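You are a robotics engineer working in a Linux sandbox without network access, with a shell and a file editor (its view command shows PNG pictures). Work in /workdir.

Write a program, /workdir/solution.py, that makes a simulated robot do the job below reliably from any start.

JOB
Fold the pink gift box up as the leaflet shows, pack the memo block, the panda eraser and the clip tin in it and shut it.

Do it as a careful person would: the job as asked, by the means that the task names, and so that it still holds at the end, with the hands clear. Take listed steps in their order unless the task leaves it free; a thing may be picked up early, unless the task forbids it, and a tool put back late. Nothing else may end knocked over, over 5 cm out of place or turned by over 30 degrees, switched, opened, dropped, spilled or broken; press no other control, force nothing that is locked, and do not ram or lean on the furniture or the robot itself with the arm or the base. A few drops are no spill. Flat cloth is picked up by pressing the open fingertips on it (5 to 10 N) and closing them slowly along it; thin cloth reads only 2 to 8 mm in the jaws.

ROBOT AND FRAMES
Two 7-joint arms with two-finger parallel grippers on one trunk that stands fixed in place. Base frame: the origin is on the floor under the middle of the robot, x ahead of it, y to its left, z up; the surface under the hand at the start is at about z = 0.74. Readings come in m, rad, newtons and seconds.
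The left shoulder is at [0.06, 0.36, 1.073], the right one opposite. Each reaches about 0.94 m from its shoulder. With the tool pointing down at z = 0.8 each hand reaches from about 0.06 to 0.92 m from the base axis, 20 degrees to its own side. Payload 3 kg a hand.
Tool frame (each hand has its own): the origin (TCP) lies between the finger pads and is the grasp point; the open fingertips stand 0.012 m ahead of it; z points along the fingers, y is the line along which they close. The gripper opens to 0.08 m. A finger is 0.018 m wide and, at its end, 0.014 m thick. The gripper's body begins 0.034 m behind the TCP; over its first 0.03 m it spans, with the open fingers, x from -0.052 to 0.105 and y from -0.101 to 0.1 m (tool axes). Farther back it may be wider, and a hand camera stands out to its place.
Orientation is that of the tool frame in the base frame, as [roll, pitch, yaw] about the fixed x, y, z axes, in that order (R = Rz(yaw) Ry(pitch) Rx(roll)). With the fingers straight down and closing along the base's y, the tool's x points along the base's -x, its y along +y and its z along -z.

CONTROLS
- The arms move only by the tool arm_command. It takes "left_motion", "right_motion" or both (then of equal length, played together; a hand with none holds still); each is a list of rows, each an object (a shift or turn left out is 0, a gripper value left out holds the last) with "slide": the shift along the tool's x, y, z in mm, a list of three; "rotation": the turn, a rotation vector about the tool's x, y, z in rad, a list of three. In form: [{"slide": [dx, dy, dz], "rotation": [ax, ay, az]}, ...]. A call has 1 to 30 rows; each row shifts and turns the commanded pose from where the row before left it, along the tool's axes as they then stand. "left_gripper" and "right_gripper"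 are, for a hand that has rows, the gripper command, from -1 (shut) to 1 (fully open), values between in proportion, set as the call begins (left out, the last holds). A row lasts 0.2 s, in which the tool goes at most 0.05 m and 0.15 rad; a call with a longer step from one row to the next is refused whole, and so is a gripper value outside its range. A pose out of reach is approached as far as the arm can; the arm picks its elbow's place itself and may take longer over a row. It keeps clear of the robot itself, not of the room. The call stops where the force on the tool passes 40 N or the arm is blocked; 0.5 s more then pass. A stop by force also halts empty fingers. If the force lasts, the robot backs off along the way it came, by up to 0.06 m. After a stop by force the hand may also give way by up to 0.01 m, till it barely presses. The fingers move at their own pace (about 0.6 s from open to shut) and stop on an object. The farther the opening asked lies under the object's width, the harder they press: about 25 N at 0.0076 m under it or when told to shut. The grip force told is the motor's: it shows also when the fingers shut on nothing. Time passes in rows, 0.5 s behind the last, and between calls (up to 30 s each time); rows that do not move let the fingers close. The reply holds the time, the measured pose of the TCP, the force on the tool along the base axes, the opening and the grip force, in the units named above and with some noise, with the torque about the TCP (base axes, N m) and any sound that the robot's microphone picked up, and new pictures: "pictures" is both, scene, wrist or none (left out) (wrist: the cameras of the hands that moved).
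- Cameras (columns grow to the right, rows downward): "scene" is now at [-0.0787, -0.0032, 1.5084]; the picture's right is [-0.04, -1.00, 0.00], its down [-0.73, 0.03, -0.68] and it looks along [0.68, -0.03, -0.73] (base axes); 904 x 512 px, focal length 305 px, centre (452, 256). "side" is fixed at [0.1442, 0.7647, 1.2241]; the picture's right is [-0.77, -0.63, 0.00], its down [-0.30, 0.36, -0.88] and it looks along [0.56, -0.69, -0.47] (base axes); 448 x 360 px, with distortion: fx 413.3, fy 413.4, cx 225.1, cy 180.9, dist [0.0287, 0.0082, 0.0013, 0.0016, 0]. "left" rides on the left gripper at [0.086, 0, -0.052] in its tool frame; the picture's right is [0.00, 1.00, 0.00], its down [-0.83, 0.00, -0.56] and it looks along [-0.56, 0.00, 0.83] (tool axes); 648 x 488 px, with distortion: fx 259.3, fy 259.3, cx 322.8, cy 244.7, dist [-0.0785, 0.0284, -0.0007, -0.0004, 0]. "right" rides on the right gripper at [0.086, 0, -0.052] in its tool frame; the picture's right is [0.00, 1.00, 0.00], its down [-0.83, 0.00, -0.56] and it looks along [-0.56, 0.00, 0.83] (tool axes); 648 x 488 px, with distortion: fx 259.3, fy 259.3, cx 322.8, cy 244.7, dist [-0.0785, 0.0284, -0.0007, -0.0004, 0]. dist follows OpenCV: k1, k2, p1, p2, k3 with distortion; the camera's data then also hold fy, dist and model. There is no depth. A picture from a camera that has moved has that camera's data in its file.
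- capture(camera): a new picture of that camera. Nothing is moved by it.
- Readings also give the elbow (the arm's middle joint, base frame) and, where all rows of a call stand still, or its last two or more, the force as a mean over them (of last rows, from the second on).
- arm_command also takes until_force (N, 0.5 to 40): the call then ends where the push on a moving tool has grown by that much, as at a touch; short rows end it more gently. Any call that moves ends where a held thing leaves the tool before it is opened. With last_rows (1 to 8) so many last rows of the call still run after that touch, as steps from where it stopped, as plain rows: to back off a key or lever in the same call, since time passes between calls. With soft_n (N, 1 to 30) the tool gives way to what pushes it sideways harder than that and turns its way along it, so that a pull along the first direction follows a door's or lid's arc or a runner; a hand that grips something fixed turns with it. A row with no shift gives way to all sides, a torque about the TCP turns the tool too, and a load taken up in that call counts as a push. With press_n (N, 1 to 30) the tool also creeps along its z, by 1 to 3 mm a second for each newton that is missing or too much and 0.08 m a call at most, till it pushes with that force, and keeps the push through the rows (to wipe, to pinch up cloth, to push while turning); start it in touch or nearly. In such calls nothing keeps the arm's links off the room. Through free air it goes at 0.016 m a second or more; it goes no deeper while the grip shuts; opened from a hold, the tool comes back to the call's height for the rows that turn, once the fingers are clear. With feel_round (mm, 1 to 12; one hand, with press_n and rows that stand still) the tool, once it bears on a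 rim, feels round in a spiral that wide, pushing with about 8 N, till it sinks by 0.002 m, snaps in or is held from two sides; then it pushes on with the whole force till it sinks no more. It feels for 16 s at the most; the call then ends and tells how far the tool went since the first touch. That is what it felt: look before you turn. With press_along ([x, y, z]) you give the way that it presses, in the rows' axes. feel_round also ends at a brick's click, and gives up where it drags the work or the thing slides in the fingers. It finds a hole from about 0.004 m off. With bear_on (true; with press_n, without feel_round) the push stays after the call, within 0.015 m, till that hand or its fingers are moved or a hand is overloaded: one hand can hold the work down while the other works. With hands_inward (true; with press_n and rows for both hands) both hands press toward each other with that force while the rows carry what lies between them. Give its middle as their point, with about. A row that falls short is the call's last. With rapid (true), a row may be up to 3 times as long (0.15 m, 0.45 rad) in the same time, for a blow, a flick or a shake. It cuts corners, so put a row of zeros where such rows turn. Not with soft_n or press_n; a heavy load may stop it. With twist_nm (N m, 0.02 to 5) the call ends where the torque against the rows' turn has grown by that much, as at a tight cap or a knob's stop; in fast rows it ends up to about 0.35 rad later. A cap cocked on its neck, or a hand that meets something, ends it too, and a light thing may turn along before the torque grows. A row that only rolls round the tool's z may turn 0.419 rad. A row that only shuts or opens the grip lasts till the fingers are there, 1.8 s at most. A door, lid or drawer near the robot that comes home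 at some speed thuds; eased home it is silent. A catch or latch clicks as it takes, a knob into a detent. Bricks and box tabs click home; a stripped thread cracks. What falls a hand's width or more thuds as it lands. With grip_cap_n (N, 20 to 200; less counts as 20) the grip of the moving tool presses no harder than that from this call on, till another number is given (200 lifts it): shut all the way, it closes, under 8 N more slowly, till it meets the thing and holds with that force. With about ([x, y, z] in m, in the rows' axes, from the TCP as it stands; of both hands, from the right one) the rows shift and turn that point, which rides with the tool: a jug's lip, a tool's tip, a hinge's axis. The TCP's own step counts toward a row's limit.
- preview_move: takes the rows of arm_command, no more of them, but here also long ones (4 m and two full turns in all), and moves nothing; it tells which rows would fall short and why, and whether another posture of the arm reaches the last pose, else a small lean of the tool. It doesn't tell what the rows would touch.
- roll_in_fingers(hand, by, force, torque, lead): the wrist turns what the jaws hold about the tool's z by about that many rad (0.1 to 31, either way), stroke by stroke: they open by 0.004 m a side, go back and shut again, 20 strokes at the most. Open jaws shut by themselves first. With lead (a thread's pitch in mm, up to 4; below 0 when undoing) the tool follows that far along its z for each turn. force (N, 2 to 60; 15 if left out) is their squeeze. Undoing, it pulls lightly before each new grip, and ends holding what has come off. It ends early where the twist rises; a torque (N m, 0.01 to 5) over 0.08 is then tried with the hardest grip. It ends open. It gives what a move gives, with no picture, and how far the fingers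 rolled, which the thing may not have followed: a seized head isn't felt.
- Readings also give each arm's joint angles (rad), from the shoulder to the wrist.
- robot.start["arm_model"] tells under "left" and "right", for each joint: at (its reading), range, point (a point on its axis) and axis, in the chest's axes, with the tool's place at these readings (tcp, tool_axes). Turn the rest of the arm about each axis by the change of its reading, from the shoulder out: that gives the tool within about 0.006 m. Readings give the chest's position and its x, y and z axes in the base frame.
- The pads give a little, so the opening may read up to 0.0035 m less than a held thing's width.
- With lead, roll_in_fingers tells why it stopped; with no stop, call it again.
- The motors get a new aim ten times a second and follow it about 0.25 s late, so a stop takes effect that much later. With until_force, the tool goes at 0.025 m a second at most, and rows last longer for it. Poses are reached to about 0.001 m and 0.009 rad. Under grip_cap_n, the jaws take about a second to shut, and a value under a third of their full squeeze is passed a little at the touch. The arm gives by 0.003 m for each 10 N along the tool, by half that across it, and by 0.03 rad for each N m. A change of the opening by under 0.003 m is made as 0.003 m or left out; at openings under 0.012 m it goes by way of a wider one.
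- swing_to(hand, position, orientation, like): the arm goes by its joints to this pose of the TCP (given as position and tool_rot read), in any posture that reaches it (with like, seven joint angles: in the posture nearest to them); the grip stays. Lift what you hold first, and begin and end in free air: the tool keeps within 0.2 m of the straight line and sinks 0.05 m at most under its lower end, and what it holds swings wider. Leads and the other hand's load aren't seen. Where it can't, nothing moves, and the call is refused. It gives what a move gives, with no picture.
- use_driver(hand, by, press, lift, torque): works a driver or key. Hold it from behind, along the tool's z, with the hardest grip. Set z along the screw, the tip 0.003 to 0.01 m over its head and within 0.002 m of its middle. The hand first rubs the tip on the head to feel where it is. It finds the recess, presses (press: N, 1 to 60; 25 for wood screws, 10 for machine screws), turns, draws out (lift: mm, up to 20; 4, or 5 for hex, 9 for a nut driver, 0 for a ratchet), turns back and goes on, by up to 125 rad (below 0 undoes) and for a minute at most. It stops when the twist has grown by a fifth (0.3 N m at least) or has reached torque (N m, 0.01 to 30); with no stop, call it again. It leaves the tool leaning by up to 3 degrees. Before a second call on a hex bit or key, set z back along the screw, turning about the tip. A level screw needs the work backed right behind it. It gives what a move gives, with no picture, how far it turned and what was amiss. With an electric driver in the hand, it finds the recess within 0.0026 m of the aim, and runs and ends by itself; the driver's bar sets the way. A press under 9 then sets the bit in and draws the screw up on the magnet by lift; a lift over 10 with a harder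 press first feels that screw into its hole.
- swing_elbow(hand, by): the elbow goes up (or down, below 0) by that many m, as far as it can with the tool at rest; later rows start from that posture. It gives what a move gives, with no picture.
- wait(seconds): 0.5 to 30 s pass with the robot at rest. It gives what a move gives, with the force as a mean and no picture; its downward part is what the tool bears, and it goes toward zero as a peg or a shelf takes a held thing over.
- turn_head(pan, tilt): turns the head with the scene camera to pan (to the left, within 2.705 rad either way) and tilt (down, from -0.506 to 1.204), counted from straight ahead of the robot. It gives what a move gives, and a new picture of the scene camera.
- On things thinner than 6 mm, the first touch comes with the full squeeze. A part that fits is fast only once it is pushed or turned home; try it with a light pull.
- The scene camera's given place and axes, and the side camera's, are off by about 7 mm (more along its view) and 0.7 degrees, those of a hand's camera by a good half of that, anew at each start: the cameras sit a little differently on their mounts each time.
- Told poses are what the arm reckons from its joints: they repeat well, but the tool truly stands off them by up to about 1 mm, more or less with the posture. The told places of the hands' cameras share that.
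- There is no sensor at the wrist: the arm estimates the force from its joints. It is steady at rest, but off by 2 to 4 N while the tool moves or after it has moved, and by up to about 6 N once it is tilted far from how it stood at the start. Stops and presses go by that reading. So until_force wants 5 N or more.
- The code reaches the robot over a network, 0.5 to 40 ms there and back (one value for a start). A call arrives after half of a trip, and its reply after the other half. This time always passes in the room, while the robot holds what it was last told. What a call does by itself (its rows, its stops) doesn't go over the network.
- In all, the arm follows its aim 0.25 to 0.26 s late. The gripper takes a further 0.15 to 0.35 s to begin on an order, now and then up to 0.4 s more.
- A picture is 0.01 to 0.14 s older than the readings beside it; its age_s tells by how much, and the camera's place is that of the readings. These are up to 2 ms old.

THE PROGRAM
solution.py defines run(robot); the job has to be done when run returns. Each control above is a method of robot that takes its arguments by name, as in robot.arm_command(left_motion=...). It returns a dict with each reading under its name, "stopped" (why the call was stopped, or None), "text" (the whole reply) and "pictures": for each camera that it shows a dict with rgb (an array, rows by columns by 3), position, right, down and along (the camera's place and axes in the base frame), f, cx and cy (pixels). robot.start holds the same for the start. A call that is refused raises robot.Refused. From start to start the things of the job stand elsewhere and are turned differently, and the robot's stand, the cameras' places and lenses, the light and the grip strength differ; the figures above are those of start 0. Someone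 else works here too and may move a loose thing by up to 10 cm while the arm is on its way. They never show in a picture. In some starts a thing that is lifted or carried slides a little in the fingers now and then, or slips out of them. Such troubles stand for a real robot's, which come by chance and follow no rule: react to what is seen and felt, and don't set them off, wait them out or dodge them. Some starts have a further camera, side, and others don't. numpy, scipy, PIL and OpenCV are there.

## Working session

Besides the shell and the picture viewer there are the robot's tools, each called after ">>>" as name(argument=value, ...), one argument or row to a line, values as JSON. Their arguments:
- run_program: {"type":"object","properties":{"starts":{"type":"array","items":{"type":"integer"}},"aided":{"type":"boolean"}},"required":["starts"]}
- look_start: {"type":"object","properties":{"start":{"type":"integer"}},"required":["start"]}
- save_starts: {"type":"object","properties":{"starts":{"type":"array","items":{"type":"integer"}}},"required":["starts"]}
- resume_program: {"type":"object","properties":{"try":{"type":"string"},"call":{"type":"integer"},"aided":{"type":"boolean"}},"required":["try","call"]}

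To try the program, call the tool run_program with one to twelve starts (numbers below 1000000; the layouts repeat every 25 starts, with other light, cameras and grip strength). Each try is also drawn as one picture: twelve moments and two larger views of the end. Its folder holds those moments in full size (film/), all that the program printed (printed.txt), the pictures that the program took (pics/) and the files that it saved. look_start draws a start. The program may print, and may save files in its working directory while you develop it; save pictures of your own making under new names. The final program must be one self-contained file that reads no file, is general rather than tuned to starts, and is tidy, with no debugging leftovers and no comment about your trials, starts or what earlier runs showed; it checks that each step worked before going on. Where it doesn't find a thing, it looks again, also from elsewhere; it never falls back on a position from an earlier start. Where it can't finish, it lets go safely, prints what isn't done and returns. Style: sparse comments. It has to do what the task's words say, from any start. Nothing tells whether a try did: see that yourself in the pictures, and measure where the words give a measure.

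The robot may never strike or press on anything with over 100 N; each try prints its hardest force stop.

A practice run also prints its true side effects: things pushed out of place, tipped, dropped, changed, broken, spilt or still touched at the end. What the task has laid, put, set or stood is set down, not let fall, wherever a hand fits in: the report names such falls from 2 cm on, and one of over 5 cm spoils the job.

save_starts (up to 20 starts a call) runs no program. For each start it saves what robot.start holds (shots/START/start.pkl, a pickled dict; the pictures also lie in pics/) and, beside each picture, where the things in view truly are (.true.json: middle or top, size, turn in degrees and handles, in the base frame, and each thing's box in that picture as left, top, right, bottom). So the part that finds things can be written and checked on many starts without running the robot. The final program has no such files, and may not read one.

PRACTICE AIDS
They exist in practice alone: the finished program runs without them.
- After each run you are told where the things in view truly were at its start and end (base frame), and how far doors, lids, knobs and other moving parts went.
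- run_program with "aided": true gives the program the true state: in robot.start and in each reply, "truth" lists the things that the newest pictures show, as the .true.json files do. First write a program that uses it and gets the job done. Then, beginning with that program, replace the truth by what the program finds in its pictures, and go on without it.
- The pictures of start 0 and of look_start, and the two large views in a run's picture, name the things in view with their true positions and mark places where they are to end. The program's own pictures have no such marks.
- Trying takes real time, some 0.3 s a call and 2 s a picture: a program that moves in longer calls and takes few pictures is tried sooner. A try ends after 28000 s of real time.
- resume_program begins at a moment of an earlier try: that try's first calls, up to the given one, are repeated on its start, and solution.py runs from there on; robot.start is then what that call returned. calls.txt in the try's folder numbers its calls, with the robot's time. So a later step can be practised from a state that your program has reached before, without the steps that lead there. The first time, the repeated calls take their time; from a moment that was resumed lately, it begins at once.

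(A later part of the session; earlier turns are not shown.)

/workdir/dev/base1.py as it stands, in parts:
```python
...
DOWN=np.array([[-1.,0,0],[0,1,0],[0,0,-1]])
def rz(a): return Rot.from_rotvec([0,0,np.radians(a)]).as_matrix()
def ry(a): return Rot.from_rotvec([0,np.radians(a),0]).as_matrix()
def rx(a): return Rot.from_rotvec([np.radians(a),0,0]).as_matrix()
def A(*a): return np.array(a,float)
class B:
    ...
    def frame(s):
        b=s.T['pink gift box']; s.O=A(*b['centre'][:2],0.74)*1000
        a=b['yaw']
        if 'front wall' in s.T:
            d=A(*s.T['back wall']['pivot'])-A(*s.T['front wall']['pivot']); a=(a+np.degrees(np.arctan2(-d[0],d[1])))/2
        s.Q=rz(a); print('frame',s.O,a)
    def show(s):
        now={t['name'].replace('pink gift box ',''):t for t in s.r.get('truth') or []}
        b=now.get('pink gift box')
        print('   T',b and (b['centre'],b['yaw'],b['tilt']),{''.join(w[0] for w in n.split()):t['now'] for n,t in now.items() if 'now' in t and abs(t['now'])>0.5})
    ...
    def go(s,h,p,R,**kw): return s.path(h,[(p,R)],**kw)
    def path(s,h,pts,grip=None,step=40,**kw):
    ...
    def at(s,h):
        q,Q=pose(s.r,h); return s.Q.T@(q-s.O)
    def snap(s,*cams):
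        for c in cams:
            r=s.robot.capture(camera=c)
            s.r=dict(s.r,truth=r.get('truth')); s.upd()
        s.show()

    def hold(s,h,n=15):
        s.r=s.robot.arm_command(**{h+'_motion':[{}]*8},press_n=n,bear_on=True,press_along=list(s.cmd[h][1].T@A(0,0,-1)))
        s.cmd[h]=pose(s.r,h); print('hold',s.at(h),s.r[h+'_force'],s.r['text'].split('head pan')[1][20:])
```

>>> run_program(
  starts=[0],
  aided=true,
)

```text
start 0: the program ran to its end; ended at 35 s after 28 calls; force stops 1, the hardest at 40 N; side effects: none; picture: runs/014_start0/film.png
truly, at the start (base frame, m): pink gift box middle [0.591, 0.111, 0.741], turned -13.0 degrees; memo block middle [0.663, -0.159, 0.753], turned 112.0 degrees; pink gift box inside top [0.591, 0.113, 0.743], turned -13.0 degrees; panda eraser middle [0.587, -0.185, 0.752], turned 103.0 degrees; clip tin middle [0.746, -0.131, 0.753], turned 109.0 degrees; pink gift box left side middle [0.478, 0.136, 0.741], turned to 0.0 degrees (shut 90.0, open 0.0); pink gift box left back ear middle [0.501, 0.239, 0.741], turned to 0.0 degrees (shut 90.0, open 0.0); blue present tray middle [0.67, -0.157, 0.746], turned 19.0 degrees; pink gift box back wall middle [0.614, 0.215, 0.741], turned to -0.0 degrees (shut 90.0, open 0.0); pink gift box left front ear middle [0.454, 0.031, 0.741], turned to -0.0 degrees (shut 90.0, open 0.0); pink gift box front wall middle [0.568, 0.007, 0.741], turned to -0.0 degrees (shut 90.0, open 0.0); pink gift box left lid wing middle [0.533, 0.339, 0.741], turned to 0.0 degrees (shut 90.0, open 0.0); pink gift box wall top middle [0.562, -0.02, 0.741], turned to -0.0 degrees (shut 90.0, open 0.0); pink gift box inner wall middle [0.556, -0.047, 0.741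], turned to 0.0 degrees (shut 90.0, open 0.0); pink gift box lid middle [0.636, 0.313, 0.741], turned to 0.0 degrees (shut 90.0, open 0.0); pink gift box right side middle [0.704, 0.086, 0.741], turned to 0.0 degrees (shut 90.0, open 0.0)
truly, at the end (base frame, m): pink gift box middle [0.583, 0.113, 0.741], turned -13.0 degrees; memo block middle [0.663, -0.159, 0.753], turned 112.0 degrees; pink gift box inside top [0.583, 0.115, 0.743], turned -13.0 degrees; panda eraser middle [0.587, -0.185, 0.752], turned 103.0 degrees; clip tin middle [0.746, -0.131, 0.753], turned 109.0 degrees; pink gift box right side middle [0.696, 0.087, 0.742], turned to 1.1 degrees (shut 90.0, open 0.0); pink gift box right front ear middle [0.671, -0.018, 0.742], turned to 0.2 degrees (shut 90.0, open 0.0); pink gift box right back ear middle [0.72, 0.19, 0.742], turned to 0.3 degrees (shut 90.0, open 0.0); pink gift box front wall middle [0.559, 0.01, 0.742], turned to 0.1 degrees (shut 90.0, open 0.0); pink gift box back wall middle [0.607, 0.217, 0.741], turned to -0.0 degrees (shut 90.0, open 0.0); pink gift box wall top middle [0.552, -0.017, 0.742], turned to -0.0 degrees (shut 90.0, open 0.0); pink gift box inner wall middle [0.546, -0.044, 0.742], turned to -0.0 degrees (shut 90.0, open 0.0); pink gift box right lid wing middle [0.734, 0.294, 0.742], turned to 0.0 degrees (shut 90.0, open 0.0); pink gift box left side middle [0.47, 0.14, 0.742], turned to 0.1 degrees (shut 90.0, open 0.0); pink gift box lid middle [0.63, 0.315, 0.741], turned to 0.0 degrees (shut 90.0, open 0.0); blue present tray middle [0.67, -0.157, 0.746], turned 19.0 degrees
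truly, parts that move: pink gift box left side turns from 90 (shut) to 0 (open) degrees: 0 at the start, 0 to 0.1 on the way, 0.1 at the end; pink gift box left back ear turns from 90 (shut) to 0 (open) degrees: 0 at the start, 0 to 0.2 on the way, 0.2 at the end; pink gift box back wall turns from 90 (shut) to 0 (open) degrees: -0 at the start, -0 to 0.1 on the way, -0 at the end; pink gift box left front ear turns from 90 (shut) to 0 (open) degrees: -0 at the start, -0 to -0 on the way, -0 at the end; pink gift box front wall turns from 90 (shut) to 0 (open) degrees: -0 at the start, -0 to 0.2 on the way, 0.1 at the end; pink gift box left lid wing turns from 90 (shut) to 0 (open) degrees: 0 at the start, 0 to 0 on the way, 0 at the end; pink gift box wall top turns from 90 (shut) to 0 (open) degrees: -0 at the start, -0 to -0 on the way, -0 at the end; pink gift box inner wall turns from 90 (shut) to 0 (open) degrees: 0 at the start, 0 to 0 on the way, -0 at the end
.4   0.3  21.6]  F [-0.3  0.4  0.6] w72.0/0 | [0 0 1] -13.0   
l [110.1   0.7  13.8] e[0.7 0.7 4.8] F [-2.9  2.8 10.6] w72.2/0 | [0 0 1] -13.0   
l [110.    0.4  13.8] e[0.6 0.4 4.8] F [-1.4  2.9 10.1] w60.0/4 | [-1  0  1] -13.0  rs=0.6 
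l [109.2   0.5  15.4] e[0.4 0.5 4. ] F [1.3 2.1 6.1] w59.6/4 | [-1  0  1] -13.0  rs=4 
l [108.2   0.6  17.6] e[0.4 0.6 3.2] F [-1.6  1.2  5.5] w58.4/1 | [-1  0  1] -13.0   
l [105.7   0.5  23.1] e[0.1 0.5 3.7] F [-0.9  0.7  4.6] w58.0/0 | [0 0 1] -13.0   
l [102.6   0.6  28.3] e[0.2 0.6 3.6] F [-0.3  2.4  5.8] w58.0/0 | [0 0 1] -13.0   
l [105.9   0.7  41.9]  F [ 0.5  1.3 -1.2] w58.2/0 | [-1  0  1] -13.0   
l [109.1   0.2  35.1]  F [-0.3  0.8 -0.5] w72.2/0 | [-1  0  1] -13.0   
frame [590. 111. 740.] -12.878766080438345
l [109.1   0.8  20. ]  F [ 0.   1.6 -0.8] w72.2/0 | [0 0 1] -13.0   
l [110.2   0.9  13.9] e[0.6 0.9 8.8] F [-9.9  3.8 17.7] w70.0/0 | [0 0 1] -13.0   
l [111.1   0.3  14.1] e[1.6 0.3 9. ] F [-0.8  1.8  1.8] w60.8/0 | [-1  0  1] -13.0   stopped in row 2 (left hand): the force on the tool passed its limit at 40 N (the readings are from after the stop); the commanded pose is now the measured one
l [110.2   0.5  15.3] e[1.4 0.5 6.8] F [ 0.4  2.6 11.7] w60.6/0 | [-1  0  1] -13.0   
l [109.1   0.4  17.9] e[1.3 0.4 6.5] F [0.1 2.4 9.2] w60.2/0 | [-1  0  1] -13.0   
l [106.8   0.6  22.5] e[1.2 0.6 6. ] F [0.2 1.7 9. ] w60.2/0 | [-1  0  1] -13.0   
l [103.6   0.2  27.9] e[1.2 0.2 6.1] F [ 0.6  3.7 10.6] w60.0/0 | [-1  0  1] -13.0   
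l [106.9  -0.9  42.6]  F [-0.6  0.6  0.4] w60.8/0 | [-2  0  1] -13.0   
l [109.2  -0.9  35.4]  F [-0.1  1.6  0.4] w71.6/0 | [-2  0  1] -13.0   
frame [588. 111. 740.] -13.049921541133147
l [108.9  -0.9  22.1]  F [-0.8  0.6  1. ] w71.6/0 | [0 0 1] -13.0   
l [109.9  -0.9  13.8] e[ 0.6 -0.9  4.8] F [-3.6  0.6  8.8] w71.2/0 | [0 0 1] -13.0   
l [109.9  -1.3  13.9] e[ 0.6 -1.3  4.9] F [-0.1 -0.9  8.2] w51.2/2 | [-5  1  1] -13.0   
l [109.2  -1.1  15.5] e[ 0.4 -1.1  4.1] F [0.7 1.7 5.1] w51.0/2 | [-5  1  1] -13.0  rs=2.9 
l [108.2  -1.3  17.7] e[ 0.4 -1.3  3.7] F [-0.4  1.8  4.9] w50.2/0 | [-5  1  1] -13.0  rs=1.1 
l [105.9  -1.4  22.4] e[ 0.1 -1.4  3.9] F [ 1.1 -0.4  6.4] w49.8/0 | [-5  1  1] -13.0  rs=1.1 
l [103.2  -1.3  26.9] e[ 0.5 -1.3  3.7] F [0.5 2.3 7.4] w49.6/0 | [-5  1  1] -13.0  rs=1.1 
l [105.6  -0.5  41.4]  F [0.2 0.9 0.1] w50.2/0 | [-5  1  1] -13.0  rs=1.1 
l [108.4  -0.5  35.5]  F [-1.2  1.2 -0.6] w72.2/0 | [-5  1  1] -13.0  rs=1.1 
frame [583. 113. 740.] -13.220602418549316
```

```bash
cd /workdir; cat dev/base1.py > solution.py; cat >> solution.py <<'E'
def run(robot):
    b=B(robot); b.frame()
    RL=rx(38)@rz(-90)@DOWN
    R=rz(-90)@DOWN
    b.go('left',[165,100,200],R,grip=-1)
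    b.go('right',[-80,-150,150],RL,grip=1)
    b.go('right',[-70,-65,30],RL)
    b.go('right',[-70,-65,0],RL,step=4,until_force=6)
    b.hold('right',25)
    v=20
    b.go('left',[170,v,25],R)
    b.go('left',[170,v,0],R,step=3,until_force=6)
    z=b.at('left')[2]+.8
    b.go('left',[158,v,z],R,step=2)
    b.go('left',[153,v,z],R,step=1)
    u=153
    arc=lambda a:([u-49*(1-np.cos(np.radians(a))),v,z+49*np.sin(np.radians(a))*.9],R)
    b.path('left',[arc(a) for a in (0,3,6,10,15,20)],step=2)
    b.path('left',[arc(a) for a in (25,30,35,40)],step=2)
    for U in (130,118,106,97,89,81,73):
        b.go('left',[U,v,40],R,step=5)
        b.go('left',[155,v,40],R,step=10)
    for i in range(2):
        b.r=robot.wait(seconds=10); b.show()
    b.snap('side','right')
E
```

```text
(no output)
```

>>> run_program(
  starts=[0],
  aided=true,
)

```text
start 0: the program ran to its end; ended at 77 s after 29 calls; force stops 0; side effects: gift is still touched; gift left side is still touched; picture: runs/015_start0/film.png
truly, at the start (base frame, m): pink gift box middle [0.591, 0.111, 0.741], turned -13.0 degrees; memo block middle [0.663, -0.159, 0.753], turned 112.0 degrees; pink gift box inside top [0.591, 0.113, 0.743], turned -13.0 degrees; panda eraser middle [0.587, -0.185, 0.752], turned 103.0 degrees; clip tin middle [0.746, -0.131, 0.753], turned 109.0 degrees; pink gift box left side middle [0.478, 0.136, 0.741], turned to 0.0 degrees (shut 90.0, open 0.0); pink gift box left back ear middle [0.501, 0.239, 0.741], turned to 0.0 degrees (shut 90.0, open 0.0); blue present tray middle [0.67, -0.157, 0.746], turned 19.0 degrees; pink gift box back wall middle [0.614, 0.215, 0.741], turned to -0.0 degrees (shut 90.0, open 0.0); pink gift box left front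 ear middle [0.454, 0.031, 0.741], turned to -0.0 degrees (shut 90.0, open 0.0); pink gift box front wall middle [0.568, 0.007, 0.741], turned to -0.0 degrees (shut 90.0, open 0.0); pink gift box left lid wing middle [0.533, 0.339, 0.741], turned to 0.0 degrees (shut 90.0, open 0.0); pink gift box wall top middle [0.562, -0.02, 0.741], turned to -0.0 degrees (shut 90.0, open 0.0); pink gift box inner wall middle [0.556, -0.047, 0.741], turned to 0.0 degrees (shut 90.0, open 0.0); pink gift box lid middle [0.636, 0.313, 0.741], turned to 0.0 degrees (shut 90.0, open 0.0); pink gift box right side middle [0.704, 0.086, 0.741], turned to 0.0 degrees (shut 90.0, open 0.0)
truly, at the end (base frame, m): pink gift box middle [0.592, 0.113, 0.742], turned -12.0 degrees; memo block middle [0.663, -0.159, 0.753], turned 112.0 degrees; pink gift box inside top [0.592, 0.115, 0.743], turned -12.0 degrees; panda eraser middle [0.587, -0.185, 0.752], turned 103.0 degrees; clip tin middle [0.746, -0.131, 0.753], turned 109.0 degrees; pink gift box right side middle [0.705, 0.089, 0.746], turned to 9.4 degrees (shut 90.0, open 0.0); pink gift box left front ear middle [0.456, 0.033, 0.742], turned to 0.2 degrees (shut 90.0, open 0.0); pink gift box left side middle [0.478, 0.138, 0.741], turned to -0.1 degrees (shut 90.0, open 0.0); pink gift box front wall middle [0.569, 0.009, 0.742], turned to 0.1 degrees (shut 90.0, open 0.0); pink gift box wall top middle [0.563, -0.018, 0.742], turned to -0.0 degrees (shut 90.0, open 0.0); pink gift box right back ear middle [0.727, 0.192, 0.746], turned to 0.0 degrees (shut 90.0, open 0.0); pink gift box inner wall middle [0.558, -0.045, 0.742], turned to -0.0 degrees (shut 90.0, open 0.0); pink gift box right front ear middle [0.682, -0.016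, 0.745], turned to 0.0 degrees (shut 90.0, open 0.0); pink gift box left back ear middle [0.501, 0.241, 0.742], turned to 0.0 degrees (shut 90.0, open 0.0); pink gift box back wall middle [0.614, 0.217, 0.742], turned to -0.1 degrees (shut 90.0, open 0.0); pink gift box right lid wing middle [0.74, 0.296, 0.742], turned to -0.0 degrees (shut 90.0, open 0.0)
truly, parts that move: pink gift box left side turns from 90 (shut) to 0 (open) degrees: 0 at the start, -0.1 to 0.1 on the way, -0.1 at the end; pink gift box left back ear turns from 90 (shut) to 0 (open) degrees: 0 at the start, 0 to 0 on the way, 0 at the end; pink gift box back wall turns from 90 (shut) to 0 (open) degrees: -0 at the start, -0.1 to -0 on the way, -0.1 at the end; pink gift box left front ear turns from 90 (shut) to 0 (open) degrees: -0 at the start, -0 to 0.2 on the way, 0.2 at the end; pink gift box front wall turns from 90 (shut) to 0 (open) degrees: -0 at the start, -0 to 0.1 on the way, 0.1 at the end; pink gift box left lid wing turns from 90 (shut) to 0 (open) degrees: 0 at the start, 0 to 0 on the way, 0 at the end; pink gift box wall top turns from 90 (shut) to 0 (open) degrees: -0 at the start, -0 to -0 on the way, -0 at the end; pink gift box inner wall turns from 90 (shut) to 0 (open) degrees: 0 at the start, 0 to 0 on the way, -0 at the end
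frame [591. 111. 740.] -12.840191745909916
l [164.6 100.3 200. ]  F [1.2 1.  1.1] w0.0/20 | [0 0 1] -13.0   
r [ -80.2 -150.   149.7]  F [ 1.5 -0.4  0.7] w80.0/0 | [0 0 1] -13.0   
r [-70.3 -64.7  30.1]  F [ 2.1 -0.4 -0.8] w80.0/0 | [0 0 1] -13.0   
r [-70.2 -65.3  17.6] e[-0.2 -0.3 17.6] F [ 1.2 -0.8  0.9] w80.0/0 | [0 0 2] -13.0   TOUCH
hold [-69.6 -64.2  17.2] [-1.8, -3.6, 23.3] 19]
l [169.3  19.4  25.4]  F [-0.3  0.8  0.3] w0.0/20 | [1 1 2] -13.0   
l [169.3  19.8  12.2] e[-0.7 -0.2 12.2] F [-1.   1.9  1.8] w0.0/19 | [1 1 2] -13.0   TOUCH
l [157.8  19.9  12.5]  F [0.9 1.2 0.6] w0.0/19 | [1 1 2] -13.0   
l [154.2  20.2  13.1]  F [4.8 2.  0.2] w0.0/20 | [1 1 2] -13.0  rs=1 
l [151.4  21.2  27.2]  F [ 5.3  1.7 -3.5] w0.0/20 | [1 2 2] -12.0  rs=16 
l [141.7  19.8  41.3]  F [0.7 0.7 0.8] w0.0/20 | [1 2 2] -12.0  rs=9.4 
l [130.2  20.1  39.4]  F [-0.4  1.2  0.2] w0.0/19 | [1 2 2] -12.0  rs=9.4 
l [154.9  20.1  40.5]  F [-0.2  0.8 -0.2] w0.0/19 | [1 2 2] -12.0  rs=9.4 
l [118.3  19.6  39.7]  F [-0.   1.1  0. ] w0.0/20 | [1 2 2] -12.0  rs=9.4 
l [155.1  19.6  39.8]  F [-0.8  2.8 -0.1] w0.0/20 | [1 2 2] -12.0  rs=9.4 
l [106.3  20.9  40. ]  F [0.2 1.8 1.1] w0.0/20 | [1 2 2] -12.0  rs=9.4 
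l [155.1  20.6  39.9]  F [-0.4  0.3 -1.6] w0.0/20 | [1 2 2] -12.0  rs=9.4 
l [98.4 20.2 40.3]  F [ 0.1  0.4 -0.9] w0.0/20 | [1 2 2] -12.0  rs=9.4 
l [155.4  20.1  39.7]  F [-1.   0.7  1.9] w0.0/20 | [1 2 2] -12.0  rs=9.4 
l [90.2 20.2 39.8]  F [-1.2 -0.1  0.3] w0.0/20 | [1 2 2] -12.0  rs=9.4 
l [155.   20.   39.2]  F [-1.4 -0.5  0.1] w0.0/20 | [1 2 2] -12.0  rs=9.4 
l [82.3 19.8 39.6]  F [-0.2  1.6 -0.3] w0.0/19 | [1 2 2] -12.0  rs=9.4 
l [156.6  19.6  39.8] e[ 1.6 -0.4 -0.2] F [ 0.4 -0.7 -0.5] w0.0/20 | [1 2 2] -12.0  rs=9.4 
l [75.5 20.4 40.1] e[2.5 0.4 0.1] F [ 0.3  2.  -0.7] w0.0/20 | [1 2 2] -12.0  rs=9.4 
l [156.8  19.7  39.3] e[ 1.8 -0.3 -0.7] F [0.6 0.1 0.5] w0.0/19 | [1 2 2] -12.0  rs=9.4 
   T ([0.592, 0.113, 0.742], -12.0, 0) {'rs': 9.4}
   T ([0.592, 0.113, 0.742], -12.0, 0) {'rs': 9.4}
   T ([0.592, 0.113, 0.742], -12.0, 0) {'rs': 9.4}
```

```bash
cd /workdir; cat dev/base1.py > solution.py; cat >> solution.py <<'E'
def run(robot):
    b=B(robot); b.frame()
    b.O=A(591,111,740); b.Q=rz(-12.84)
    R=rz(-90)@DOWN
    b.hold('right',25)
    v=20
    z=13
    b.go('left',[158,v,z],R,step=2)
    def arc(a,pre=2):
        t=np.radians(a); Rt=ry(min(a,25)*.6)@R
        e=A(92.5+(48-pre)*np.cos(t),v,1.5+(48-pre)*np.sin(t)*.9)
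        return e-Rt@A(0,-13.5,11),Rt
    for a in (0,5,10,15,20,30,40,50):
        b.go('left',*arc(a),step=2)
    for U in (118,106,97,89,81,73):
        b.go('left',[U,v,40],R,step=5)
        b.go('left',[155,v,40],R,step=10)
    for i in range(2):
        b.r=robot.wait(seconds=10); b.show()
    b.snap('side','right')
E
```

```text
(no output)
```

>>> resume_program(
  try="015_start0",
  call=7,
  aided=true,
)

```text
start 0: the program ran to its end; ended at 79 s after 26 calls; force stops 0; side effects: gift is still touched; gift left side is still touched; picture: runs/016_start0/film.png
truly, at the start (base frame, m): pink gift box middle [0.591, 0.111, 0.741], turned -13.0 degrees; memo block middle [0.663, -0.159, 0.753], turned 112.0 degrees; pink gift box inside top [0.591, 0.113, 0.743], turned -13.0 degrees; panda eraser middle [0.587, -0.185, 0.752], turned 103.0 degrees; clip tin middle [0.746, -0.131, 0.753], turned 109.0 degrees; pink gift box left side middle [0.478, 0.136, 0.741], turned to 0.0 degrees (shut 90.0, open 0.0); pink gift box left back ear middle [0.501, 0.239, 0.741], turned to 0.0 degrees (shut 90.0, open 0.0); blue present tray middle [0.67, -0.157, 0.746], turned 19.0 degrees; pink gift box back wall middle [0.614, 0.215, 0.741], turned to -0.0 degrees (shut 90.0, open 0.0); pink gift box left front ear middle [0.454, 0.031, 0.741], turned to -0.0 degrees (shut 90.0, open 0.0); pink gift box front wall middle [0.568, 0.007, 0.741], turned to -0.0 degrees (shut 90.0, open 0.0); pink gift box left lid wing middle [0.533, 0.339, 0.741], turned to 0.0 degrees (shut 90.0, open 0.0); pink gift box wall top middle [0.562, -0.02, 0.741], turned to -0.0 degrees (shut 90.0, open 0.0); pink gift box inner wall middle [0.556, -0.047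, 0.741], turned to 0.0 degrees (shut 90.0, open 0.0); pink gift box lid middle [0.636, 0.313, 0.741], turned to 0.0 degrees (shut 90.0, open 0.0); pink gift box right side middle [0.704, 0.086, 0.741], turned to 0.0 degrees (shut 90.0, open 0.0)
truly, at the end (base frame, m): pink gift box middle [0.591, 0.114, 0.742], turned -12.0 degrees; memo block middle [0.663, -0.159, 0.753], turned 112.0 degrees; pink gift box inside top [0.591, 0.115, 0.743], turned -12.0 degrees; panda eraser middle [0.587, -0.185, 0.752], turned 103.0 degrees; clip tin middle [0.746, -0.131, 0.753], turned 109.0 degrees; pink gift box right side middle [0.702, 0.09, 0.752], turned to 25.0 degrees (shut 90.0, open 0.0); pink gift box left front ear middle [0.455, 0.033, 0.742], turned to 0.2 degrees (shut 90.0, open 0.0); pink gift box left side middle [0.477, 0.138, 0.741], turned to -0.0 degrees (shut 90.0, open 0.0); pink gift box front wall middle [0.568, 0.01, 0.742], turned to 0.1 degrees (shut 90.0, open 0.0); pink gift box wall top middle [0.563, -0.018, 0.742], turned to -0.0 degrees (shut 90.0, open 0.0); pink gift box right back ear middle [0.724, 0.193, 0.752], turned to 0.0 degrees (shut 90.0, open 0.0); pink gift box inner wall middle [0.557, -0.044, 0.742], turned to -0.0 degrees (shut 90.0, open 0.0); pink gift box right front ear middle [0.679, -0.015, 0.752], turned to 0.0 degrees (shut 90.0, open 0.0); pink gift box left back ear middle [0.499, 0.241, 0.742], turned to 0.1 degrees (shut 90.0, open 0.0); pink gift box back wall middle [0.613, 0.218, 0.742], turned to -0.0 degrees (shut 90.0, open 0.0); pink gift box right lid wing middle [0.738, 0.298, 0.742], turned to 0.0 degrees (shut 90.0, open 0.0)
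truly, parts that move: pink gift box left side turns from 90 (shut) to 0 (open) degrees: 0 at the start, -0.1 to 0 on the way, -0 at the end; pink gift box left back ear turns from 90 (shut) to 0 (open) degrees: 0 at the start, 0 to 0.1 on the way, 0.1 at the end; pink gift box back wall turns from 90 (shut) to 0 (open) degrees: -0 at the start, -0.1 to -0 on the way, -0 at the end; pink gift box left front ear turns from 90 (shut) to 0 (open) degrees: -0 at the start, -0 to 0.2 on the way, 0.2 at the end; pink gift box front wall turns from 90 (shut) to 0 (open) degrees: -0 at the start, -0 to 0.1 on the way, 0.1 at the end; pink gift box left lid wing turns from 90 (shut) to 0 (open) degrees: 0 at the start, 0 to 0 on the way, 0 at the end; pink gift box wall top turns from 90 (shut) to 0 (open) degrees: -0 at the start, -0 to -0 on the way, -0 at the end; pink gift box inner wall turns from 90 (shut) to 0 (open) degrees: 0 at the start, 0 to 0 on the way, -0 at the end
frame [592. 112. 740.] -12.840191745909916
hold [-69.6 -64.1  17.2] [-2.1, -3.8, 25.4] 19]
l [157.3  19.6  12.6]  F [-0.2  2.   0.7] w0.0/20 | [1 1 2] -13.0   
l [153.8  20.3  13.6] e[1.8 0.3 1.1] F [5.7 1.8 0.1] w0.0/19 | [1 1 2] -13.0  rs=1.3 
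l [153.7  21.1  16.2]  F [ 6.5  2.9 -1.5] w0.0/19 | [1 2 2] -12.0  rs=5.2 
l [154.   21.2  18. ] e[ 1.7  1.2 -0.2] F [ 7.   3.1 -2.1] w0.0/19 | [1 2 2] -12.0  rs=8.2 
l [153.7  21.5  21.1] e[1.7 1.5 0.1] F [ 6.6  2.1 -2.3] w0.0/19 | [1 2 2] -12.0  rs=12.6 
l [153.   22.1  23.3] e[ 1.8  2.1 -0.3] F [ 9.4  2.9 -2. ] w0.0/19 | [0 2 2] -12.0  rs=16 
l [150.6  22.   30.5] e[2.3 2.  1.2] F [ 8.2  2.3 -0.4] w0.0/19 | [0 2 2] -12.0  rs=25.4 
l [146.6  22.   37.1] e[2.9 2.  1.9] F [9.4 2.8 0.9] w0.0/20 | [0 2 2] -12.0  rs=35.1 
l [141.   22.1  43.6] e[3.1 2.1 3.3] F [9.4 3.1 3.8] w0.0/20 | [0 2 1] -12.0  rs=45.2 
l [125.4  21.5  52.1] e[ 7.4  1.5 12.1] F [14.5  4.6 16.5] w0.0/20 | [-2  3  1] -12.0  rs=57.4 
l [153.7  19.7  39.4]  F [-0.8  2.1 -1.3] w0.0/20 | [-2  3  2] -12.0  rs=25.1 
l [105.6  19.9  39.5]  F [ 0.1  0.7 -1.2] w0.0/20 | [-2  3  2] -12.0  rs=25.1 
l [155.3  20.1  38.9]  F [-0.7  0.7 -0.4] w0.0/19 | [-2  3  2] -12.0  rs=25.1 
l [97.4 20.8 39.5]  F [-0.4  0.8  1. ] w0.0/20 | [-2  3  2] -12.0  rs=25.1 
l [155.4  20.3  38.6]  F [-1.1  0.9  0.3] w0.0/20 | [-2  3  2] -12.0  rs=25.1 
l [89.9 20.3 39. ]  F [-1.4 -0.2  0.4] w0.0/20 | [-2  3  2] -12.0  rs=25.1 
l [155.1  20.6  38.7]  F [-0.3  2.3 -0.2] w0.0/20 | [-2  3  2] -12.0  rs=25.1 
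l [81.8 20.2 38.8]  F [-0.1 -1.  -1.3] w0.0/19 | [-2  3  2] -12.0  rs=25.1 
l [155.5  19.9  38.9]  F [ 1.5 -0.1 -1.5] w0.0/20 | [-2  3  2] -12.0  rs=25.1 
l [74.1 20.1 38.9]  F [1.1 1.3 0.5] w0.0/19 | [-2  3  2] -12.0  rs=25.1 
l [155.4  20.   38.8]  F [ 0.   0.4 -0.4] w0.0/19 | [-2  3  2] -12.0  rs=25.1 
   T ([0.59, 0.114, 0.742], -12.0, 0) {'rs': 25.0}
   T ([0.591, 0.114, 0.742], -12.0, 0) {'rs': 25.0}
   T ([0.591, 0.114, 0.742], -12.0, 0) {'rs': 25.0}
```

```bash
cd /workdir; cat dev/base1.py > solution.py; cat >> solution.py <<'E'
def run(robot):
    b=B(robot); b.frame()
    R=rz(-90)@DOWN
    b.hold('right',25)
    v=20
    b.go('left',[157,v,20],R,step=5)
    b.path('left',[([150,v,22],R),([145,v,27],R),([138,v,32],R),([130,v,35],R)],step=2)
    for U,z in ((118,35),(106,35),(97,35),(89,35),(81,35),(73,33),(68,28),(66,22)):
        b.go('left',[U,v,z],R,step=5)
        b.path('left',[([105,v,35],R),([150,v,30],R)],step=10)
    for i in range(2):
        b.r=robot.wait(seconds=10); b.show()
    b.snap('side','right')
E
```

```text
(no output)
```

>>> resume_program(
  try="016_start0",
  call=19,
  aided=true,
)

```text
start 0: the program ran to its end; ended at 101 s after 23 calls; force stops 0; side effects: gift is still touched; gift left side is still touched; picture: runs/017_start0/film.png
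truly, at the start (base frame, m): pink gift box middle [0.591, 0.111, 0.741], turned -13.0 degrees; memo block middle [0.663, -0.159, 0.753], turned 112.0 degrees; pink gift box inside top [0.591, 0.113, 0.743], turned -13.0 degrees; panda eraser middle [0.587, -0.185, 0.752], turned 103.0 degrees; clip tin middle [0.746, -0.131, 0.753], turned 109.0 degrees; pink gift box left side middle [0.478, 0.136, 0.741], turned to 0.0 degrees (shut 90.0, open 0.0); pink gift box left back ear middle [0.501, 0.239, 0.741], turned to 0.0 degrees (shut 90.0, open 0.0); blue present tray middle [0.67, -0.157, 0.746], turned 19.0 degrees; pink gift box back wall middle [0.614, 0.215, 0.741], turned to -0.0 degrees (shut 90.0, open 0.0); pink gift box left front ear middle [0.454, 0.031, 0.741], turned to -0.0 degrees (shut 90.0, open 0.0); pink gift box front wall middle [0.568, 0.007, 0.741], turned to -0.0 degrees (shut 90.0, open 0.0); pink gift box left lid wing middle [0.533, 0.339, 0.741], turned to 0.0 degrees (shut 90.0, open 0.0); pink gift box wall top middle [0.562, -0.02, 0.741], turned to -0.0 degrees (shut 90.0, open 0.0); pink gift box inner wall middle [0.556, -0.047, 0.741], turned to 0.0 degrees (shut 90.0, open 0.0); pink gift box lid middle [0.636, 0.313, 0.741], turned to 0.0 degrees (shut 90.0, open 0.0); pink gift box right side middle [0.704, 0.086, 0.741], turned to 0.0 degrees (shut 90.0, open 0.0)
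truly, at the end (base frame, m): pink gift box middle [0.584, 0.121, 0.742], turned -9.0 degrees; memo block middle [0.663, -0.159, 0.753], turned 112.0 degrees; pink gift box inside top [0.585, 0.122, 0.743], turned -9.0 degrees; panda eraser middle [0.587, -0.185, 0.752], turned 103.0 degrees; clip tin middle [0.746, -0.131, 0.753], turned 109.0 degrees; pink gift box right side middle [0.68, 0.106, 0.766], turned to 77.9 degrees (shut 90.0, open 0.0); pink gift box left front ear middle [0.454, 0.032, 0.742], turned to 0.2 degrees (shut 90.0, open 0.0); pink gift box front wall middle [0.569, 0.015, 0.742], turned to 0.1 degrees (shut 90.0, open 0.0); pink gift box left side middle [0.47, 0.138, 0.741], turned to -0.1 degrees (shut 90.0, open 0.0); pink gift box wall top middle [0.564, -0.012, 0.742], turned to -0.0 degrees (shut 90.0, open 0.0); pink gift box right back ear middle [0.696, 0.211, 0.765], turned to -0.9 degrees (shut 90.0, open 0.0); pink gift box inner wall middle [0.56, -0.039, 0.742], turned to -0.0 degrees (shut 90.0, open 0.0); pink gift box right front ear middle [0.664, 0.0, 0.765], turned to -0.9 degrees (shut 90.0, open 0.0); pink gift box left back ear middle [0.485, 0.242, 0.742], turned to 0.1 degrees (shut 90.0, open 0.0); pink gift box back wall middle [0.6, 0.226, 0.742], turned to -0.1 degrees (shut 90.0, open 0.0); pink gift box right lid wing middle [0.72, 0.313, 0.742], turned to 0.0 degrees (shut 90.0, open 0.0)
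truly, parts that move: pink gift box left side turns from 90 (shut) to 0 (open) degrees: 0 at the start, -0.1 to 0 on the way, -0.1 at the end; pink gift box left back ear turns from 90 (shut) to 0 (open) degrees: 0 at the start, 0 to 0.1 on the way, 0.1 at the end; pink gift box back wall turns from 90 (shut) to 0 (open) degrees: -0 at the start, -0.1 to -0 on the way, -0.1 at the end; pink gift box left front ear turns from 90 (shut) to 0 (open) degrees: -0 at the start, -0 to 0.2 on the way, 0.2 at the end; pink gift box front wall turns from 90 (shut) to 0 (open) degrees: -0 at the start, -0 to 0.1 on the way, 0.1 at the end; pink gift box left lid wing turns from 90 (shut) to 0 (open) degrees: 0 at the start, 0 to 0 on the way, 0 at the end; pink gift box wall top turns from 90 (shut) to 0 (open) degrees: -0 at the start, -0 to -0 on the way, -0 at the end; pink gift box inner wall turns from 90 (shut) to 0 (open) degrees: 0 at the start, 0 to 0 on the way, -0 at the end
frame [590. 114. 740.] -11.998449653961796
hold [-70.3 -65.5  17.2] [-3.3, -2.0, 24.3] 19]
l [157.6  20.2  19.6]  F [-0.9  1.  -1.4] w0.0/20 | [0 0 2] -12.0  rs=25.1 
l [135.6  20.3  40.8] e[5.6 0.3 5.8] F [ 8.6 -0.4  6.1] w0.0/19 | [0 0 1] -12.0  rs=49.4 
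l [122.7  20.2  41.6] e[4.7 0.2 6.6] F [8.2 1.  8.1] w0.0/19 | [0 0 1] -12.0  rs=70.2 
l [150.2  19.7  29.5]  F [-1.   1.6 -0.3] w0.0/20 | [0 0 2] -12.0  rs=38.3 
l [110.7  20.3  44.6] e[4.7 0.3 9.6] F [ 4.5 -0.9 14.3] w0.0/20 | [0 0 1] -12.0  rs=84.8 
l [150.7  20.8  30.5]  F [-0.5  2.3 -0.3] w0.0/20 | [0 0 2] -12.0  rs=41.4 
l [102.3  20.2  44.8] e[5.3 0.2 9.8] F [ 7.7  1.8 12.2] w0.0/19 | [0 0 1] -12.0  rs=94.7 
l [150.6  19.8  31. ]  F [-0.2  1.3 -0.2] w0.0/20 | [0 0 2] -12.0  rs=45.7 
l [91.6 20.1 39. ] e[2.6 0.1 4. ] F [4.3 1.5 2.5] w0.0/19 | [0 0 1] -12.0  rs=119.5 
l [151.   20.2  31.2]  F [0.6 1.2 0.2] w0.0/19 | [0 0 2] -12.0  rs=58.9 
l [83.8 20.5 36.8] e[2.8 0.5 1.8] F [ 5.6  1.5 -0.4] w0.0/20 | [0 1 2] -11.0  rs=133.2 
l [150.6  20.   31.6] e[ 0.6 -0.   1.6] F [ 0.2  0.6 -1.2] w0.0/19 | [0 1 2] -11.0  rs=66.4 
l [78.7 21.5 36.6] e[5.7 1.5 3.6] F [10.9  2.4  0.6] w0.0/19 | [-2  2  2] -11.0  rs=136.9 rbe=-4 rfe=-4 
l [151.3  20.1  31.6] e[1.3 0.1 1.6] F [-0.5  1.2 -1.2] w0.0/20 | [-1  2  2] -11.0  rs=71.6 rbe=-1 rfe=-1 
l [75.6 23.6 33.2] e[7.6 3.6 5.2] F [17.9  4.  -0.2] w0.0/19 | [-6  4  2] -9.0  rs=139.5 rbe=-8.7 rfe=-8.7 
l [151.   20.3  32.3] e[1.  0.3 2.3] F [-0.5  1.4 -1.2] w0.0/19 | [-5  3  2] -10.0  rs=75.6 
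l [74.9 23.8 29.2] e[8.9 3.8 7.2] F [16.7  7.6  5.9] w0.0/19 | [-10   6   1] -8.0  rs=139.7 rbe=-9.2 rfe=-9.2 
l [151.6  19.7  31.5] e[ 1.6 -0.3  1.5] F [-0.7  1.6 -0.3] w0.0/20 | [-8  5  2] -8.0  rs=77.9 rbe=-1 rfe=-0.9 
   T ([0.584, 0.121, 0.742], -9.0, 0) {'rs': 77.9, 'rbe': -0.9, 'rfe': -0.9}
   T ([0.584, 0.121, 0.742], -9.0, 0) {'rs': 77.9, 'rbe': -0.9, 'rfe': -0.9}
   T ([0.584, 0.121, 0.742], -9.0, 0) {'rs': 77.9, 'rbe': -0.9, 'rfe': -0.9}
```

```bash
cd /workdir; cat dev/base1.py > solution.py; cat >> solution.py <<'E'
def run(robot):
    b=B(robot); b.frame()
    R=rz(-90)@DOWN
    b.hold('right',25)
    v=20
    for U,t in ((97,0),(97,0),(97,0),(97,5),(97,30),(97,0),(89,0),(89,0),(89,30),(89,30)):
        b.path('left',[([125,v,30],R),([U,v,30],R)],step=5)
        if t: b.r=robot.wait(seconds=t); b.show()
        b.path('left',[([105,v,30],R),([150,v,30],R)],step=10)
    for i in range(2):
        b.r=robot.wait(seconds=30); b.show()
E
```

```text
(no output)
```

>>> resume_program(
  try="017_start0",
  call=28,
  aided=true,
)

```text
start 0: the program ran to its end; ended at 258 s after 27 calls; force stops 0; side effects: gift is still touched; gift left side is still touched; picture: runs/018_start0/film.png
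truly, at the start (base frame, m): pink gift box middle [0.591, 0.111, 0.741], turned -13.0 degrees; memo block middle [0.663, -0.159, 0.753], turned 112.0 degrees; pink gift box inside top [0.591, 0.113, 0.743], turned -13.0 degrees; panda eraser middle [0.587, -0.185, 0.752], turned 103.0 degrees; clip tin middle [0.746, -0.131, 0.753], turned 109.0 degrees; pink gift box left side middle [0.478, 0.136, 0.741], turned to 0.0 degrees (shut 90.0, open 0.0); pink gift box left back ear middle [0.501, 0.239, 0.741], turned to 0.0 degrees (shut 90.0, open 0.0); blue present tray middle [0.67, -0.157, 0.746], turned 19.0 degrees; pink gift box back wall middle [0.614, 0.215, 0.741], turned to -0.0 degrees (shut 90.0, open 0.0); pink gift box left front ear middle [0.454, 0.031, 0.741], turned to -0.0 degrees (shut 90.0, open 0.0); pink gift box front wall middle [0.568, 0.007, 0.741], turned to -0.0 degrees (shut 90.0, open 0.0); pink gift box left lid wing middle [0.533, 0.339, 0.741], turned to 0.0 degrees (shut 90.0, open 0.0); pink gift box wall top middle [0.562, -0.02, 0.741], turned to -0.0 degrees (shut 90.0, open 0.0); pink gift box inner wall middle [0.556, -0.047, 0.741], turned to 0.0 degrees (shut 90.0, open 0.0); pink gift box lid middle [0.636, 0.313, 0.741], turned to 0.0 degrees (shut 90.0, open 0.0); pink gift box right side middle [0.704, 0.086, 0.741], turned to 0.0 degrees (shut 90.0, open 0.0)
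truly, at the end (base frame, m): pink gift box middle [0.589, 0.117, 0.742], turned -11.0 degrees; memo block middle [0.663, -0.159, 0.753], turned 112.0 degrees; pink gift box inside top [0.589, 0.119, 0.743], turned -11.0 degrees; panda eraser middle [0.587, -0.185, 0.752], turned 103.0 degrees; clip tin middle [0.746, -0.131, 0.753], turned 109.0 degrees; pink gift box right side middle [0.685, 0.099, 0.765], turned to 76.1 degrees (shut 90.0, open 0.0); pink gift box left front ear middle [0.455, 0.033, 0.742], turned to 0.3 degrees (shut 90.0, open 0.0); pink gift box front wall middle [0.569, 0.013, 0.742], turned to 0.1 degrees (shut 90.0, open 0.0); pink gift box left side middle [0.475, 0.139, 0.741], turned to -0.0 degrees (shut 90.0, open 0.0); pink gift box wall top middle [0.564, -0.015, 0.742], turned to -0.0 degrees (shut 90.0, open 0.0); pink gift box right back ear middle [0.704, 0.203, 0.765], turned to 0.0 degrees (shut 90.0, open 0.0); pink gift box inner wall middle [0.559, -0.042, 0.742], turned to -0.0 degrees (shut 90.0, open 0.0); pink gift box right front ear middle [0.665, -0.006, 0.765], turned to 0.0 degrees (shut 90.0, open 0.0); pink gift box left back ear middle [0.494, 0.243, 0.742], turned to 0.1 degrees (shut 90.0, open 0.0); pink gift box back wall middle [0.608, 0.222, 0.742], turned to -0.1 degrees (shut 90.0, open 0.0); pink gift box right lid wing middle [0.732, 0.305, 0.742], turned to 0.0 degrees (shut 90.0, open 0.0)
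truly, parts that move: pink gift box left side turns from 90 (shut) to 0 (open) degrees: 0 at the start, -0.1 to 0 on the way, -0 at the end; pink gift box left back ear turns from 90 (shut) to 0 (open) degrees: 0 at the start, 0 to 0.1 on the way, 0.1 at the end; pink gift box back wall turns from 90 (shut) to 0 (open) degrees: -0 at the start, -0.2 to 0.1 on the way, -0.1 at the end; pink gift box left front ear turns from 90 (shut) to 0 (open) degrees: -0 at the start, -0 to 0.3 on the way, 0.3 at the end; pink gift box front wall turns from 90 (shut) to 0 (open) degrees: -0 at the start, -0 to 0.2 on the way, 0.1 at the end; pink gift box left lid wing turns from 90 (shut) to 0 (open) degrees: 0 at the start, 0 to 0 on the way, 0 at the end; pink gift box wall top turns from 90 (shut) to 0 (open) degrees: -0 at the start, -0 to -0 on the way, -0 at the end; pink gift box inner wall turns from 90 (shut) to 0 (open) degrees: 0 at the start, 0 to 0 on the way, -0 at the end
frame [590. 114. 740.] -11.998449653961796
hold [-70.2 -65.4  17.2] [-4.0, -2.3, 26.3] 19]
l [103.1  19.4  44.7] e[ 6.1 -0.6 14.7] F [ 5.5  1.1 25.6] w0.0/20 | [0 0 1] -12.0  rs=93.9 
l [149.6  20.   29.8]  F [-0.1 -0.2 -0.9] w0.0/20 | [0 0 2] -12.0  rs=46.1 
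l [99.3 20.4 31.3] e[2.3 0.4 1.3] F [8.9 0.6 0.2] w0.0/19 | [0 0 2] -12.0  rs=108 
l [149.4  19.6  29.6]  F [-0.3  1.4  0.5] w0.0/20 | [0 0 2] -12.0  rs=52.9 
l [98.9 20.9 29.9] e[ 1.9  0.9 -0.1] F [ 8.7  0.6 -1.2] w0.0/19 | [-1  1  2] -11.0  rs=108.8 
l [149.5  19.7  29.4]  F [-0.3  1.1  0.1] w0.0/20 | [0 1 2] -11.0  rs=55.6 
l [99.  20.4 29.7] e[ 2.   0.4 -0.3] F [ 8.3 -0.1 -1.7] w0.0/19 | [-1  1  2] -11.0  rs=107.9 
   T ([0.589, 0.116, 0.742], -11.0, 0) {'rs': 108.0}
l [148.5  20.3  29.1]  F [0.1 1.9 0.3] w0.0/20 | [-1  1  2] -11.0  rs=62.1 
l [97.9 21.3 29.3]  F [ 9.5  1.  -3.3] w0.0/20 | [-1  2  2] -11.0  rs=109.8 
   T ([0.589, 0.116, 0.742], -11.0, 0) {'rs': 109.9}
l [148.6  19.9  29.6]  F [ 0.2  1.1 -0.3] w0.0/20 | [-1  2  2] -11.0  rs=64.5 
l [98.2 20.1 31.3]  F [6.2 0.3 1.9] w0.0/19 | [-1  2  1] -11.0  rs=107.7 
l [148.1  20.2  28.8] e[-1.9  0.2 -1.2] F [-2.1  0.3 -0.5] w0.0/20 | [-1  2  2] -11.0  rs=64.5 
l [90.7 21.5 29.7] e[ 1.7  1.5 -0.3] F [ 9.1  3.1 -1.9] w0.0/20 | [-3  3  2] -10.0  rs=127.1 
l [148.3  19.8  29.1] e[-1.7 -0.2 -0.9] F [ 0.6 -0.7 -1.2] w0.0/20 | [-3  3  2] -11.0  rs=67.5 
l [89.8 20.2 29.8]  F [ 7.7  1.7 -1. ] w0.0/20 | [-3  3  2] -10.0  rs=129.2 
l [148.7  20.   28.8]  F [-0.   2.5 -0.2] w0.0/20 | [-3  3  2] -11.0  rs=69.3 
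l [89.9 21.3 30. ]  F [ 7.1  0.8 -1.9] w0.0/19 | [-3  3  2] -10.0  rs=128.7 
   T ([0.588, 0.118, 0.742], -10.0, 0) {'rs': 128.7}
l [148.8  20.5  30. ]  F [-1.   1.2  0.6] w0.0/19 | [-3  3  2] -10.0  rs=76.2 
l [89.8 20.5 30.2]  F [ 6.1  0.8 -2.1] w0.0/20 | [-3  3  2] -10.0  rs=128.7 
   T ([0.588, 0.118, 0.742], -10.0, 0) {'rs': 128.4}
l [148.6  20.1  29.5]  F [-1.5  1.6 -0.9] w0.0/19 | [-3  3  2] -10.0  rs=76.2 
   T ([0.588, 0.117, 0.742], -11.0, 0) {'rs': 76.1}
   T ([0.589, 0.117, 0.742], -11.0, 0) {'rs': 76.1}
```

```bash
cd /workdir; cat dev/base1.py > solution.py; cat >> solution.py <<'E'
def run(robot):
    b=B(robot); b.frame()
    R=rz(-90)@DOWN
    b.hold('right',25)
    v=25
    b.path('left',[([150,v,80],R),([75,v,80],R),([75,v,45],R)],step=20)
    for U,z,t in ((100,45,0),(112,42,0),(120,30,0),(125,16,0),(125,16,15)):
        b.path('left',[([min(U,112),v,42],R),([U,v,z],R)],step=5)
        if t: b.r=robot.wait(seconds=t); b.show()
        b.path('left',[([105,v,45],R),([75,v,45],R)],step=10)
    b.go('left',[75,150,150],R)
    b.go('right',[-70,-100,100],rx(38)@R)
    R=rz(-90)@DOWN
    b.go('left',[0,200,30],R,grip=1)
    b.go('left',[0,200,0],R,step=3,until_force=6)
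    z=b.at('left')[2]
    for dz in (2,5):
        b.go('left',[0,200,z-dz],R)
        b.go('left',[0,230,z-dz],R,step=3)
        b.go('left',[0,200,z-dz],R,step=3)
E
```

```text
(no output)
```

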